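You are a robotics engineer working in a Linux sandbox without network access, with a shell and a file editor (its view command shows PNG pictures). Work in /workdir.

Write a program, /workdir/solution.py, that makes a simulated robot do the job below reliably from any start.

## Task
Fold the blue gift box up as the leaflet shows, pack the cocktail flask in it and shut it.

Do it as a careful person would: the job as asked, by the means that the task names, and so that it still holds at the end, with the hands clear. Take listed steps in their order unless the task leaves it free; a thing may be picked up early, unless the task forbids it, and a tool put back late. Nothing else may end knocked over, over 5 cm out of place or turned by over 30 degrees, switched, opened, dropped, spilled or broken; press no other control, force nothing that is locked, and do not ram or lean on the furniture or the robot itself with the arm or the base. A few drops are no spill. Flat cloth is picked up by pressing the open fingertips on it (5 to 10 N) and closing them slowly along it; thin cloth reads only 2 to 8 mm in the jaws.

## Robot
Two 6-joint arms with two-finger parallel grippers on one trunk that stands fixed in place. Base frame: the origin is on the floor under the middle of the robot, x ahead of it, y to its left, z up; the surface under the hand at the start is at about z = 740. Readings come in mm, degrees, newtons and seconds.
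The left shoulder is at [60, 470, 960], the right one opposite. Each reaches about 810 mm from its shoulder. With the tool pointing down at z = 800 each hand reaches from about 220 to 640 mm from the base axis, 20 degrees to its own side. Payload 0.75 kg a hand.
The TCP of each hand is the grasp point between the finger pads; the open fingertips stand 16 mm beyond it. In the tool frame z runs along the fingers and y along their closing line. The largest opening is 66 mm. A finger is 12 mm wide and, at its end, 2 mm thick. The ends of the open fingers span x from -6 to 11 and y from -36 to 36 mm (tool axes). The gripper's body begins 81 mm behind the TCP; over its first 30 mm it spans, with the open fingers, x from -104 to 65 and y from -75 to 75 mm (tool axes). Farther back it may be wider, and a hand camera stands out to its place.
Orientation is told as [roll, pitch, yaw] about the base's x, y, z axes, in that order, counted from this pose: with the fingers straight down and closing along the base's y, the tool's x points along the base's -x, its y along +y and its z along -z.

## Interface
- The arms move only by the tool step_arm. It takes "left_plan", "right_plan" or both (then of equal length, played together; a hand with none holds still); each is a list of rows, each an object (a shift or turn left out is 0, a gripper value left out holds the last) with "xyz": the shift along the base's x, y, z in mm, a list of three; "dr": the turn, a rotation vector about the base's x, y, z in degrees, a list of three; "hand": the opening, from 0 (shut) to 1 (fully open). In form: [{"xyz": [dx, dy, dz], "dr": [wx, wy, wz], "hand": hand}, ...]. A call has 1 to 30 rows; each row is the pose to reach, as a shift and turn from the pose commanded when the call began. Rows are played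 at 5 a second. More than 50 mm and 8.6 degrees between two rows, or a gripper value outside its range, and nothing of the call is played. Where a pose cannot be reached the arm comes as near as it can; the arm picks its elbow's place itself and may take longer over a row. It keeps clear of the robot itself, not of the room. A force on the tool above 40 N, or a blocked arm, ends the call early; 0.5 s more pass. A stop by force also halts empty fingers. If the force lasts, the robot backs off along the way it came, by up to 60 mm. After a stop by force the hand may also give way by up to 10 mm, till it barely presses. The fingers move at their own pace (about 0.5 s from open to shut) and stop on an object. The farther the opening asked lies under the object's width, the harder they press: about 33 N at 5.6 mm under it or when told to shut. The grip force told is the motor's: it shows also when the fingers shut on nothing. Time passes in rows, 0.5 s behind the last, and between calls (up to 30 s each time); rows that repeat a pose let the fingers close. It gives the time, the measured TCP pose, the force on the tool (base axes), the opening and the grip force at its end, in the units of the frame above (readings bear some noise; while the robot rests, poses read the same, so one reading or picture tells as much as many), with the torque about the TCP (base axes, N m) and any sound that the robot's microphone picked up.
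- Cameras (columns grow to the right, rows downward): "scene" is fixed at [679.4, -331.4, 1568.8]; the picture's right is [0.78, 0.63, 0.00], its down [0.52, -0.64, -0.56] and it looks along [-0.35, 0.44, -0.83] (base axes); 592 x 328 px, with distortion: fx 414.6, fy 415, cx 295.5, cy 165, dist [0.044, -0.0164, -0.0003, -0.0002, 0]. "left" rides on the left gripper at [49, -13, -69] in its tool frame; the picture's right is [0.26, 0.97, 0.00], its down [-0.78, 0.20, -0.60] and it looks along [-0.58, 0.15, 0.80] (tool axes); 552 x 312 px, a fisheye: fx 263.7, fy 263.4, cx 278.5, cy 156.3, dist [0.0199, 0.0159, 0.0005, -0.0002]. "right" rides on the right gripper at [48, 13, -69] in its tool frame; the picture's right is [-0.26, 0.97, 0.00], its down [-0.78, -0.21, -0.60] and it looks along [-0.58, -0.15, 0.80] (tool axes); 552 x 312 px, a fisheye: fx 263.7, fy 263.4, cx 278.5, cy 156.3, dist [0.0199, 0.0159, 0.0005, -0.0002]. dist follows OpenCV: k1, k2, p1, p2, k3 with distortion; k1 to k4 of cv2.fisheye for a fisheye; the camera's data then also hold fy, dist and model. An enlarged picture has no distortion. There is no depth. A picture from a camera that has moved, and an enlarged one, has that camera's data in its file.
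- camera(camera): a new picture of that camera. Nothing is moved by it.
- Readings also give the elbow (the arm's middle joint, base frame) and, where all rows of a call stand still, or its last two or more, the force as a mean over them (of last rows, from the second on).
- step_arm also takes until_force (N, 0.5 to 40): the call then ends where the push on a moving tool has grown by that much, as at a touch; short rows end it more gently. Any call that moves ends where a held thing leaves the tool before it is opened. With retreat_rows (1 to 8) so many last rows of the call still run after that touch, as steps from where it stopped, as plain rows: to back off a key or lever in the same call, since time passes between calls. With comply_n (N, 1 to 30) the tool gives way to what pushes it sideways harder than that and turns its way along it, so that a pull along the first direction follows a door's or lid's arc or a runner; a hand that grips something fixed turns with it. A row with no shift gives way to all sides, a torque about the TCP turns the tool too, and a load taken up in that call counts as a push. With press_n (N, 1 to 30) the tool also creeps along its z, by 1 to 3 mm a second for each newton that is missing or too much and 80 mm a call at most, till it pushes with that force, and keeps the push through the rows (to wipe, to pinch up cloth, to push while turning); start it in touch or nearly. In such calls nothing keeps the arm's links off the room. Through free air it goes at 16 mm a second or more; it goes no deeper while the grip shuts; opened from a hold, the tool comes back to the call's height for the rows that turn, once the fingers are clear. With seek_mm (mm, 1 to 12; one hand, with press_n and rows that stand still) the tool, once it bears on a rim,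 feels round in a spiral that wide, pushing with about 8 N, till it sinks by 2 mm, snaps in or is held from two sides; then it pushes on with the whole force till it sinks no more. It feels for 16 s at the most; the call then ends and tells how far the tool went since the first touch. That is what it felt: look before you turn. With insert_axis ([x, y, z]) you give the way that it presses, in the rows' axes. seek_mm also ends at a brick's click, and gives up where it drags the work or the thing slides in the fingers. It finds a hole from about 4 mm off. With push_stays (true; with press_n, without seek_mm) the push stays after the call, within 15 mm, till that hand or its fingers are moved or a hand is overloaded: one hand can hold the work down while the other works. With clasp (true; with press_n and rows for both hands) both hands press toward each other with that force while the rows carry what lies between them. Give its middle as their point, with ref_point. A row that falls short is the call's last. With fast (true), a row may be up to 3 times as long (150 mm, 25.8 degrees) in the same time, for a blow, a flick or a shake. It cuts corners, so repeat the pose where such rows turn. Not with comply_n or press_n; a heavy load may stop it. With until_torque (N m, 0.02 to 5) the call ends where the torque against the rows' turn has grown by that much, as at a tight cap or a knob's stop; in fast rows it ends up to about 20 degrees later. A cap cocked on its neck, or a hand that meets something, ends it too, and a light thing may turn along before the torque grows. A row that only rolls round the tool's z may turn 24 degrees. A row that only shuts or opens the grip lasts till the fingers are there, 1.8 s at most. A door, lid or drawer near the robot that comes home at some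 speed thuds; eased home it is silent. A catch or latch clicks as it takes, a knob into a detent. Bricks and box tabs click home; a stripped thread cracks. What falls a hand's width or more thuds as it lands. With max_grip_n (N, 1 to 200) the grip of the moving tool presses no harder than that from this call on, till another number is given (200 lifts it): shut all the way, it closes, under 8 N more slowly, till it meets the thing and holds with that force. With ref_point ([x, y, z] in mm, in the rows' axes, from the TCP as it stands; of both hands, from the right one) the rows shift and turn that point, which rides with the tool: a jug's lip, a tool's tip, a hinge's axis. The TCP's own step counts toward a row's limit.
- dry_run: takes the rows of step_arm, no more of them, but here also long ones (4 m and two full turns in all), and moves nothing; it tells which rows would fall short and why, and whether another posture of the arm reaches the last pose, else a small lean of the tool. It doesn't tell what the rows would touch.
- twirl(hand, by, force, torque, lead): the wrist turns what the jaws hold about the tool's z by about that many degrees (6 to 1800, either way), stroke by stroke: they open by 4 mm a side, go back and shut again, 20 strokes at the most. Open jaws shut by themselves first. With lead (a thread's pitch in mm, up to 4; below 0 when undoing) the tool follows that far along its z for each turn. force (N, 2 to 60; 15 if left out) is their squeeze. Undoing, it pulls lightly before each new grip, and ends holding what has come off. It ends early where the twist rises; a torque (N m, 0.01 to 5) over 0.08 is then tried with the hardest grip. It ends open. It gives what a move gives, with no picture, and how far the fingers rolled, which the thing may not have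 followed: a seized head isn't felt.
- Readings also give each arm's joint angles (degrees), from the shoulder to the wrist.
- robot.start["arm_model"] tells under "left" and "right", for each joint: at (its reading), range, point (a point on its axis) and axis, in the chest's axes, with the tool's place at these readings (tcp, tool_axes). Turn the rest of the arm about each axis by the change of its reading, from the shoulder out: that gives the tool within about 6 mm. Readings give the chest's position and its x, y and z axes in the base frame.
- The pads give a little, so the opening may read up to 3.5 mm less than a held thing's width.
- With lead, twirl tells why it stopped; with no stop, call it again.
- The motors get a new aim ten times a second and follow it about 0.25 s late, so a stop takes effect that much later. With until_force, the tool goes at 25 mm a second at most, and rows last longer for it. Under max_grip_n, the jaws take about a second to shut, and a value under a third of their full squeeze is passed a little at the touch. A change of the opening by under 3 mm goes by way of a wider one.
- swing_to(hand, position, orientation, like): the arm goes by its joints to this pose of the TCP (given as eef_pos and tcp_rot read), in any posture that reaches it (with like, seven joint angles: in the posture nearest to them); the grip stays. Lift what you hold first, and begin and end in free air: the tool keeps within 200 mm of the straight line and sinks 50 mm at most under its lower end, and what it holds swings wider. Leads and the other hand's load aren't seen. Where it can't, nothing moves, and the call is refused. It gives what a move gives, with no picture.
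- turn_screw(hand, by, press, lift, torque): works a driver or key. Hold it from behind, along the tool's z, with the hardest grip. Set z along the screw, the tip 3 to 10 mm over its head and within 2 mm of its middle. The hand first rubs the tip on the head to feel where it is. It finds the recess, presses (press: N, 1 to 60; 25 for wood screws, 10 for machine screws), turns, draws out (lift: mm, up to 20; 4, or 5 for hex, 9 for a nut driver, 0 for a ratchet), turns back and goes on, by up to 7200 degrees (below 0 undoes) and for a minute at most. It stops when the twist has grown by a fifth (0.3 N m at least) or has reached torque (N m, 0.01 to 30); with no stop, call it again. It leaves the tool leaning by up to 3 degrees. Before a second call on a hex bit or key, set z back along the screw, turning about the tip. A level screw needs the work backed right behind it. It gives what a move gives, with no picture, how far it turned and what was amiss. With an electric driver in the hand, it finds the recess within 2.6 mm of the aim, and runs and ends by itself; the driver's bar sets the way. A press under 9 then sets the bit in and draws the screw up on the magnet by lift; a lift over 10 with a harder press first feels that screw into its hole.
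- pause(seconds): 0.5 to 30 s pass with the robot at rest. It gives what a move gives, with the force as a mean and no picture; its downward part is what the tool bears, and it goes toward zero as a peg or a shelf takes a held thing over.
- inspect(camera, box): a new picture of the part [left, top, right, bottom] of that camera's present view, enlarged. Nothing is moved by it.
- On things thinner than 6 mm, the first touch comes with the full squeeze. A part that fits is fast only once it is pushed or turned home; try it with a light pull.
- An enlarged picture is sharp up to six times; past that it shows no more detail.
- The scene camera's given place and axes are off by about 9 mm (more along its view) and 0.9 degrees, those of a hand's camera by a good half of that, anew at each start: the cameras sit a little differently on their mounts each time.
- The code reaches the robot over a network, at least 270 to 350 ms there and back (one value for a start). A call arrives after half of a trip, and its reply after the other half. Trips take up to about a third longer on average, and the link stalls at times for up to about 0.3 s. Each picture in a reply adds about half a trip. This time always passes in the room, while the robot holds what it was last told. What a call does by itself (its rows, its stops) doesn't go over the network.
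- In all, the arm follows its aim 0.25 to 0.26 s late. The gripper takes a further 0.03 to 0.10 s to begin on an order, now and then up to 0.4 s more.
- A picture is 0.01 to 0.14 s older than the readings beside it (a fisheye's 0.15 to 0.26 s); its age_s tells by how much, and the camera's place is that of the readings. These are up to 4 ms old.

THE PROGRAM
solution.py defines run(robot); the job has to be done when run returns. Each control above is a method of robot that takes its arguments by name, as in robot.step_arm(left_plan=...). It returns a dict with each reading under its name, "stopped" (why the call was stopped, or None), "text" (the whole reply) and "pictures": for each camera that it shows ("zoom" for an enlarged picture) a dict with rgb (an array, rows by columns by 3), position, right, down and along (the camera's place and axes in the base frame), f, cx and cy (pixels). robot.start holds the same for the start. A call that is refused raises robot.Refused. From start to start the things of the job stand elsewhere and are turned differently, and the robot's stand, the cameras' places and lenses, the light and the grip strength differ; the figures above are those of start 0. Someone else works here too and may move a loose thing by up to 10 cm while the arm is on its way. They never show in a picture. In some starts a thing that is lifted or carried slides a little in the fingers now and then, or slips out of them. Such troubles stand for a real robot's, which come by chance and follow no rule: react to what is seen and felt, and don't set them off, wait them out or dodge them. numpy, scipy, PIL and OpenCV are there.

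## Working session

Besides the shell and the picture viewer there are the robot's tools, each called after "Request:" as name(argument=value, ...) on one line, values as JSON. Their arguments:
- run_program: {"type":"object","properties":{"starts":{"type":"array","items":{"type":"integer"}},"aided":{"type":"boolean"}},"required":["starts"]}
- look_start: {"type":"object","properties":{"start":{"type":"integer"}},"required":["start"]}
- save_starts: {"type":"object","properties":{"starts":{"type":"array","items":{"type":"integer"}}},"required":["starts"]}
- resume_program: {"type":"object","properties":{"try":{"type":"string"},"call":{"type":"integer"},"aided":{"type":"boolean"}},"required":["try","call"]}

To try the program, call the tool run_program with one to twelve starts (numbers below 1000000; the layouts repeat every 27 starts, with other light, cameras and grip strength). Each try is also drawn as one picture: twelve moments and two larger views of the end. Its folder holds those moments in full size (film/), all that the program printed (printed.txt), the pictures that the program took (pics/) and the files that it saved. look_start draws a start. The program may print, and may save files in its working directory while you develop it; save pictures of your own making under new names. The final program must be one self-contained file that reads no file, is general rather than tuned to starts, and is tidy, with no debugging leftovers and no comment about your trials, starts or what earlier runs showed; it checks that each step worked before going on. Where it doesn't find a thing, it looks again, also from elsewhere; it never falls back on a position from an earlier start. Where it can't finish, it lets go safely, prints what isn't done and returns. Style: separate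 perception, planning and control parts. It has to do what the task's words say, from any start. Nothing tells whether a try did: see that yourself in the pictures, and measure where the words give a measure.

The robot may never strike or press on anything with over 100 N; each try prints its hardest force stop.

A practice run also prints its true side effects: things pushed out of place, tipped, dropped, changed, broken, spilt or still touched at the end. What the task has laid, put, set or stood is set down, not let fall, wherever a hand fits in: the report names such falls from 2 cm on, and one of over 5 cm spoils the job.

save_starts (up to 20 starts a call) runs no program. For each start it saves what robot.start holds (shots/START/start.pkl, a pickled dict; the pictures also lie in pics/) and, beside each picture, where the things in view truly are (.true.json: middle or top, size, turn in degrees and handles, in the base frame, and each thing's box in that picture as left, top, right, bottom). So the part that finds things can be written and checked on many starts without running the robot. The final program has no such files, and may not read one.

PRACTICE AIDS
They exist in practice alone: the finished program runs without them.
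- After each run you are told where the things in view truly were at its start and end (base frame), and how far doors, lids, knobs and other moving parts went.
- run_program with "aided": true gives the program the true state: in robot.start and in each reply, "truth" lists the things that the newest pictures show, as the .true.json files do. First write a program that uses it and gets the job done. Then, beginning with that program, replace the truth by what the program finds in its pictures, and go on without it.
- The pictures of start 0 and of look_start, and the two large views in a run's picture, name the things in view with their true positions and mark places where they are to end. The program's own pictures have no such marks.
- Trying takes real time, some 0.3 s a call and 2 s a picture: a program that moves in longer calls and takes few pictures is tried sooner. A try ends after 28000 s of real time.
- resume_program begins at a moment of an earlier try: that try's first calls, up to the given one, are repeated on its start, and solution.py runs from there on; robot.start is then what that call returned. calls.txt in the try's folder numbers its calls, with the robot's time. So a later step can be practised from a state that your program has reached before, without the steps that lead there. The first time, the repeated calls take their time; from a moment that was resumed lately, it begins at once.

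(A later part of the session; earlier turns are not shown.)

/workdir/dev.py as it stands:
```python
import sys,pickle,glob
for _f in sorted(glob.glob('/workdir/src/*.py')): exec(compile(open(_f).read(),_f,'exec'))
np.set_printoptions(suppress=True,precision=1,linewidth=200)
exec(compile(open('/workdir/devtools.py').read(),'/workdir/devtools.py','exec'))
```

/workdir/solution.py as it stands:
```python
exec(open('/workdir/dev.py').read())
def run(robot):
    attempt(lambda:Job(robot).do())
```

```bash
cd /workdir; ls; wc -l src/*.py devtools.py dev.py solution.py mock.py
```

```text
__pycache__
dev.py
devtools.py
kin0.py
lib0.py
mock.py
pics
runs
shots
solution.py
src
start0
tmp
vis0.py
   158 src/a_geom.py
   151 src/b_things.py
   340 src/c_sight.py
   161 src/d1_space.py
   345 src/d2_plans.py
   303 src/d3_tasks.py
   235 src/e_ctrl.py
   520 src/f_job.py
   107 devtools.py
     4 dev.py
     3 solution.py
    65 mock.py
  2392 total
```

```bash
cd /workdir; cat src/a_geom.py src/b_things.py
```

```text
from functools import lru_cache
from itertools import product

import numpy as np
import cv2
from scipy.ndimage import map_coordinates
from scipy.optimize import least_squares
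from scipy.spatial.distance import cdist
from scipy.spatial.transform import Rotation

# ----------------------------------------------------------------------------
# Geometry and kinematics (mm; angles in degrees unless they are joint angles)
# ----------------------------------------------------------------------------
HANDS = ("left", "right")
SIDE = {"left": 1, "right": -1}
OTHER = {"left": "right", "right": "left"}
TABLE_Z = 740.0
UP = np.array([0.0, 0.0, 1.0])
TIP = 16.0
MAX_GAP = 66.0
TOOL_DOWN = np.diag([-1.0, 1.0, -1.0])
FLANGE = np.array([[0.0, 0, 1], [0, 1, 0], [-1, 0, 0]])
JOINT_MIN = np.radians([-175, -104, 2, -175, -105, -175])
JOINT_MAX = np.radians([175, 70, 178, 175, 126, 175])
SAFE_MIN = np.radians([-165, -95, 24, -160, -98, -166])
SAFE_MAX = np.radians([165, 66, 165, 160, 120, 166])
STRAIGHT_WRIST = np.radians(12)
UPPER_ARM, FOREARM, HAND_LENGTH = (59.55, 0.0, 300.0), 300.0, 199.8 + TIP


def vec(*values):
    return np.array(values, float)


def unit(v):
    v = np.asarray(v, float)
    return v / (np.linalg.norm(v) + 1e-12)


def sind(a):
    return np.sin(np.radians(a))


def cosd(a):
    return np.cos(np.radians(a))


def wrap(a):
    return (a + 180.0) % 360.0 - 180.0


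def turn(rotvec):
    return cv2.Rodrigues(np.radians(np.asarray(rotvec, float)))[0]


def turn_of(matrix):
    return Rotation.from_matrix(matrix).as_rotvec(degrees=True)


def rot_x(a):
    c, s = np.cos(a), np.sin(a)
    return np.array([[1, 0, 0], [0, c, -s], [0, s, c]])


def rot_y(a):
    c, s = np.cos(a), np.sin(a)
    return np.array([[c, 0, s], [0, 1, 0], [-s, 0, c]])


def rot_z(a):
    c, s = np.cos(a), np.sin(a)
    return np.array([[c, -s, 0], [s, c, 0], [0, 0, 1]])


def from_rpy(rpy):
    return Rotation.from_euler("xyz", rpy, degrees=True).as_matrix() @ TOOL_DOWN


def to_rpy(axes):
    return Rotation.from_matrix(axes @ TOOL_DOWN).as_euler("xyz", degrees=True)


def tool_axes(z, x=None, y=None):
    """Tool axes with the fingers along z and the x or y axis near the given one."""
    z = unit(z)
    x = unit(np.cross(y, z)) if x is None else unit(x - z * (z @ x))
    return np.stack([x, np.cross(z, x), z], 1)


def shoulder_of(hand):
    return vec(60.0, 470.0 * SIDE[hand], 960.0)


def chain(hand, q):
    """Elbow, wrist, fingertip, tool axes and the six joint axes."""
    waist = rot_z(q[0])
    upper = waist @ rot_y(q[1])
    fore = upper @ rot_y(q[2] - np.pi / 2)
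    pitched = fore @ rot_x(q[3]) @ rot_y(q[4])
    axes = pitched @ rot_x(q[5]) @ FLANGE
    elbow = shoulder_of(hand) + upper @ UPPER_ARM
    wrist = elbow + FOREARM * fore[:, 0]
    joints = np.array([waist[:, 2], upper[:, 1], fore[:, 1], fore[:, 0], pitched[:, 1], pitched[:, 0]])
    return elbow, wrist, wrist + HAND_LENGTH * axes[:, 2], axes, joints


def forward(hand, q):
    """Pose of the point midway between the fingertips."""
    return chain(hand, q)[2:4]


def jacobian(hand, q):
    elbow, wrist, tip, _, joints = chain(hand, q)
    origins = np.array([shoulder_of(hand)] * 2 + [elbow] + [wrist] * 3)
    return np.vstack([np.cross(joints, tip - origins).T, joints.T])


def inverse(hand, tip, axes, near):
    """Joint angles (elbow up) for a fingertip pose, nearest to `near`; None if out of reach."""
    d = tip - HAND_LENGTH * axes[:, 2] - shoulder_of(hand)
    upper, span = np.linalg.norm(UPPER_ARM), np.linalg.norm(d)
    if not 60.0 < span < upper + FOREARM - 0.5:
        return None
    kink = np.arctan2(UPPER_ARM[0], UPPER_ARM[2])
    q0 = np.arctan2(d[1], d[0])
    q1 = (np.arctan2(np.hypot(d[0], d[1]), d[2]) - kink
          - np.arccos((upper ** 2 + span ** 2 - FOREARM ** 2) / (2 * upper * span)))
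    q2 = np.pi + kink - np.arccos((upper ** 2 + FOREARM ** 2 - span ** 2) / (2 * upper * FOREARM))
    m = (rot_z(q0) @ rot_y(q1 + q2 - np.pi / 2)).T @ axes @ FLANGE.T
    options = []
    for s in (1, -1):
        q = vec(q0, q1, q2, np.arctan2(s * m[1, 0], -s * m[2, 0]),
                s * np.arccos(np.clip(m[0, 0], -1, 1)), np.arctan2(s * m[0, 1], s * m[0, 2]))
        options.append(near + (q - near + np.pi) % (2 * np.pi) - np.pi)
    return min(options, key=lambda q: np.abs(q - near).sum())


class Frame:
    """A frame lying on the table: x, y and heading."""

    def __init__(self, x, y, heading):
        self.origin = vec(x, y, TABLE_Z)
        self.heading = float(heading)
        self.axes = rot_z(np.radians(heading))

    def __call__(self, *p):
        return self.origin + self.dir(*p)

    def dir(self, *p):
        return (np.asarray(p[0], float) if len(p) == 1 else vec(*p)) @ self.axes.T

    def local(self, p):
        return (np.asarray(p) - self.origin) @ self.axes

    def params(self):
        return vec(self.origin[0], self.origin[1], self.heading)


# ----------------------------------------------------------------------------
# The things. The box's panels are given in its frame: X towards the lid, Y to the left, z up
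# ----------------------------------------------------------------------------
CARD = 3.0
FLASK_SIZE = (125.0, 52.0, 23.0)
LEAFLET_WIDTH, LEAFLET_FOOT, LEAFLET_TOP = 420.0, 96.0, (38.0, 265.0)


def rim_of(outline, step, corners=False):
    """Points along an outline in the card's middle plane, and the outward direction at each."""
    sense = np.sign(cv2.contourArea(outline.astype("f4"), oriented=True))
    points, normals = [], []
    for a, b in zip(outline, np.roll(outline, -1, 0)):
        count = int(np.linalg.norm(b - a) / step) + corners
        for f in (np.arange(count) + 0.5 * (not corners)) / max(count, 1):
            points.append(vec(*(a + f * (b - a)), CARD / 2))
            normals.append(sense * unit(vec(b[1] - a[1], a[0] - b[0], 0)))
    return np.array(points), np.array(normals)


class Panel:
    """A flat panel, hinged to its parent along the line through `hinge` across `outward`."""

    def __init__(self, parent, hinge, outward, length, outline):
        self.parent, self.length = parent, length
        self.hinge, self.outward = vec(*hinge, CARD / 2), vec(*outward, 0)
        self.outline = np.array(outline, float)
        (x0, y0), (x1, y1) = self.outline.min(0), self.outline.max(0)
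        grid = np.array([(x, y) for x in np.linspace(x0, x1, int((x1 - x0) / 12) + 2)
                         for y in np.linspace(y0, y1, int((y1 - y0) / 12) + 2)])
        inside = [cv2.pointPolygonTest(self.outline.astype("f4"), tuple(p), True) > -1 for p in grid]
        flat = np.vstack([grid[inside], self.outline])
        self.points = np.c_[flat, np.full(len(flat), CARD / 2)]
        self.ring = rim_of(self.outline, 40.0, corners=True)[0]
        self.rim, self.normals = rim_of(self.outline, 5.0)


def mirrored(half):
    return half + [(x, -y) for x, y in half[::-1] if y]


def make_panels():
    panels = {
        "base": Panel(None, (0, 0), (1, 0), 0, mirrored([(51.5, 88.3), (-51.5, 88.3)])),
        "front wall": Panel("base", (-51.5, 0), (-1, 0), 50.5, mirrored(
            [(-51.5, 85), (-102, 85), (-102, 10.7), (-96.5, 9.2), (-92.7, 5.3), (-91.3, 0)])),
        "back wall": Panel("base", (51.5, 0), (1, 0), 51, mirrored([(51.5, 85), (102.6, 85)])),
        "lid": Panel("back wall", (102.6, 0), (1, 0), 99.4, mirrored([(102.6, 77.3), (202, 77.3)])),
        "tuck flap": Panel("lid", (202, 0), (1, 0), 44.7, mirrored(
            [(202, 72), (226, 72), (234, 70.7), (240.5, 66.5), (245, 60), (246.7, 52)])),
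    }
    ear = [(55, 85), (55, 127.5), (59, 131.5), (84.5, 131.5), (99, 107), (100.5, 85)]
    wing = [(104.8, 77.3), (106, 84), (110, 91), (116, 98.5), (124.5, 105.5), (147.5, 118.5), (181, 118.5),
            (195.5, 77.3)]
    for side, s in SIDE.items():
        def add(name, parent, x, y, length, outline):
            panels[side + " " + name] = Panel(parent, (x, s * y), (0, s), length, [(a, s * b) for a, b in outline])

        add("front ear", "front wall", -72, 85, 46.5, [(-x, y) for x, y in ear])
        add("back ear", "back wall", 72, 85, 46.5, ear)
        add("lid wing", "lid", 164, 77.3, 41.2, wing)
        add("outer wall", "base", 0, 88.3, 51.2, [(53, 88.3), (53, 139.5), (-53, 139.5), (-53, 88.3)])
        add("wall top", side + " outer wall", 0, 139.5, 6.6,
            [(48.7, 139.5), (48.4, 146.1), (-48.4, 146.1), (-48.7, 139.5)])
        add("inner wall", side + " wall top", 0, 146.1, 47.9,
            [(48.4, 146.1), (45.5, 194), (10, 194), (8.5, 196.5), (-8.5, 196.5), (-10, 194), (-45.5, 194),
             (-48.4, 146.1)])
    return panels


PANELS = make_panels()


def make_panel_map():
    """For each square millimetre of the flat blank, the number of the panel there (from 1)."""
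    image = np.zeros((2 * MAP_MIDDLE, 2 * MAP_MIDDLE), np.uint8)
    for number, panel in enumerate(PANELS.values(), 1):
        cv2.fillPoly(image, [np.round(panel.outline + MAP_MIDDLE).astype(np.int32)], number)
    return image


MAP_MIDDLE = 256
PANEL_MAP = make_panel_map()


class Box:
    """Where the box lies and how far each crease is folded (degrees)."""

    def __init__(self, frame, angles=None):
        self.frame = frame
        self.angles = dict.fromkeys(PANELS, 0.0)
        self.angles.update(angles or {})
        self.placements = {"base": (frame.axes, frame.origin)}

    def changed(self, angles=None, frame=None):
        return Box(frame or self.frame, {**self.angles, **(angles or {})})

    def placement(self, name):
        """Rotation and shift that take a panel from the flat blank to where it is."""
        if name not in self.placements:
            panel = PANELS[name]
            axes, origin = self.placement(panel.parent)
            fold = turn(self.angles[name] * vec(panel.outward[1], -panel.outward[0], 0))
            self.placements[name] = axes @ fold, origin + axes @ (panel.hinge - fold @ panel.hinge)
        return self.placements[name]

    def place(self, name, points):
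        axes, origin = self.placement(name)
        return np.asarray(points, float) @ axes.T + origin

    def points(self, names=PANELS):
        return np.vstack([self.place(name, PANELS[name].points) for name in names])

    def raised(self, without=()):
        """Points of the card that stand off the table, but for panels with one of these words in their names."""
        points = self.points([name for name in PANELS if not any(word in name for word in without)])
        return points[points[:, 2] > TABLE_Z + 8]

    def footprint(self):
        """Points of the outline that lie low."""
        points = np.vstack([self.place(name, panel.rim[::3]) for name, panel in PANELS.items()])
        return points[points[:, 2] < TABLE_Z + 40]

    def first_hit(self, eye, targets):
        """Where the rays from the eye first meet the card, in parts of the way to their targets."""
        nearest = np.full(len(targets), np.inf)
        for number, name in enumerate(PANELS, 1):
            axes, origin = self.placement(name)
            start, rays = (eye - origin) @ axes, (targets - eye) @ axes
            part = (CARD / 2 - start[2]) / np.where(np.abs(rays[:, 2]) < 1e-6, 1e-6, rays[:, 2])
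            x, y = np.clip(start[:2] + part[:, None] * rays[:, :2] + MAP_MIDDLE + 0.5, 0, 2 * MAP_MIDDLE - 1).astype(int).T
            nearest = np.where((PANEL_MAP[y, x] == number) & (part > 0), np.minimum(nearest, part), nearest)
        return nearest


def grid(xs, ys, z):
    return np.array([(x, y, z) for x in xs for y in ys], float)


def flask_points(frame):
    length, width, height = FLASK_SIZE
    return frame(grid(np.linspace(-length, length, 9) / 2, np.linspace(-width, width, 5) / 2, height))


def leaflet_points(frame, margin=12.0):
    """Points round the leaflet's stand, a little way off it."""
    xs, (ridge, height) = np.linspace(-1, 1, 23) * (LEAFLET_WIDTH / 2 + margin), LEAFLET_TOP
    return frame(np.vstack([grid(xs, [(1 - f) * s * LEAFLET_FOOT + f * ridge + s * margin], f * (height + margin))
                            for s, count in ((-1, 16), (1, 8)) for f in np.linspace(0, 1, count)]))
```

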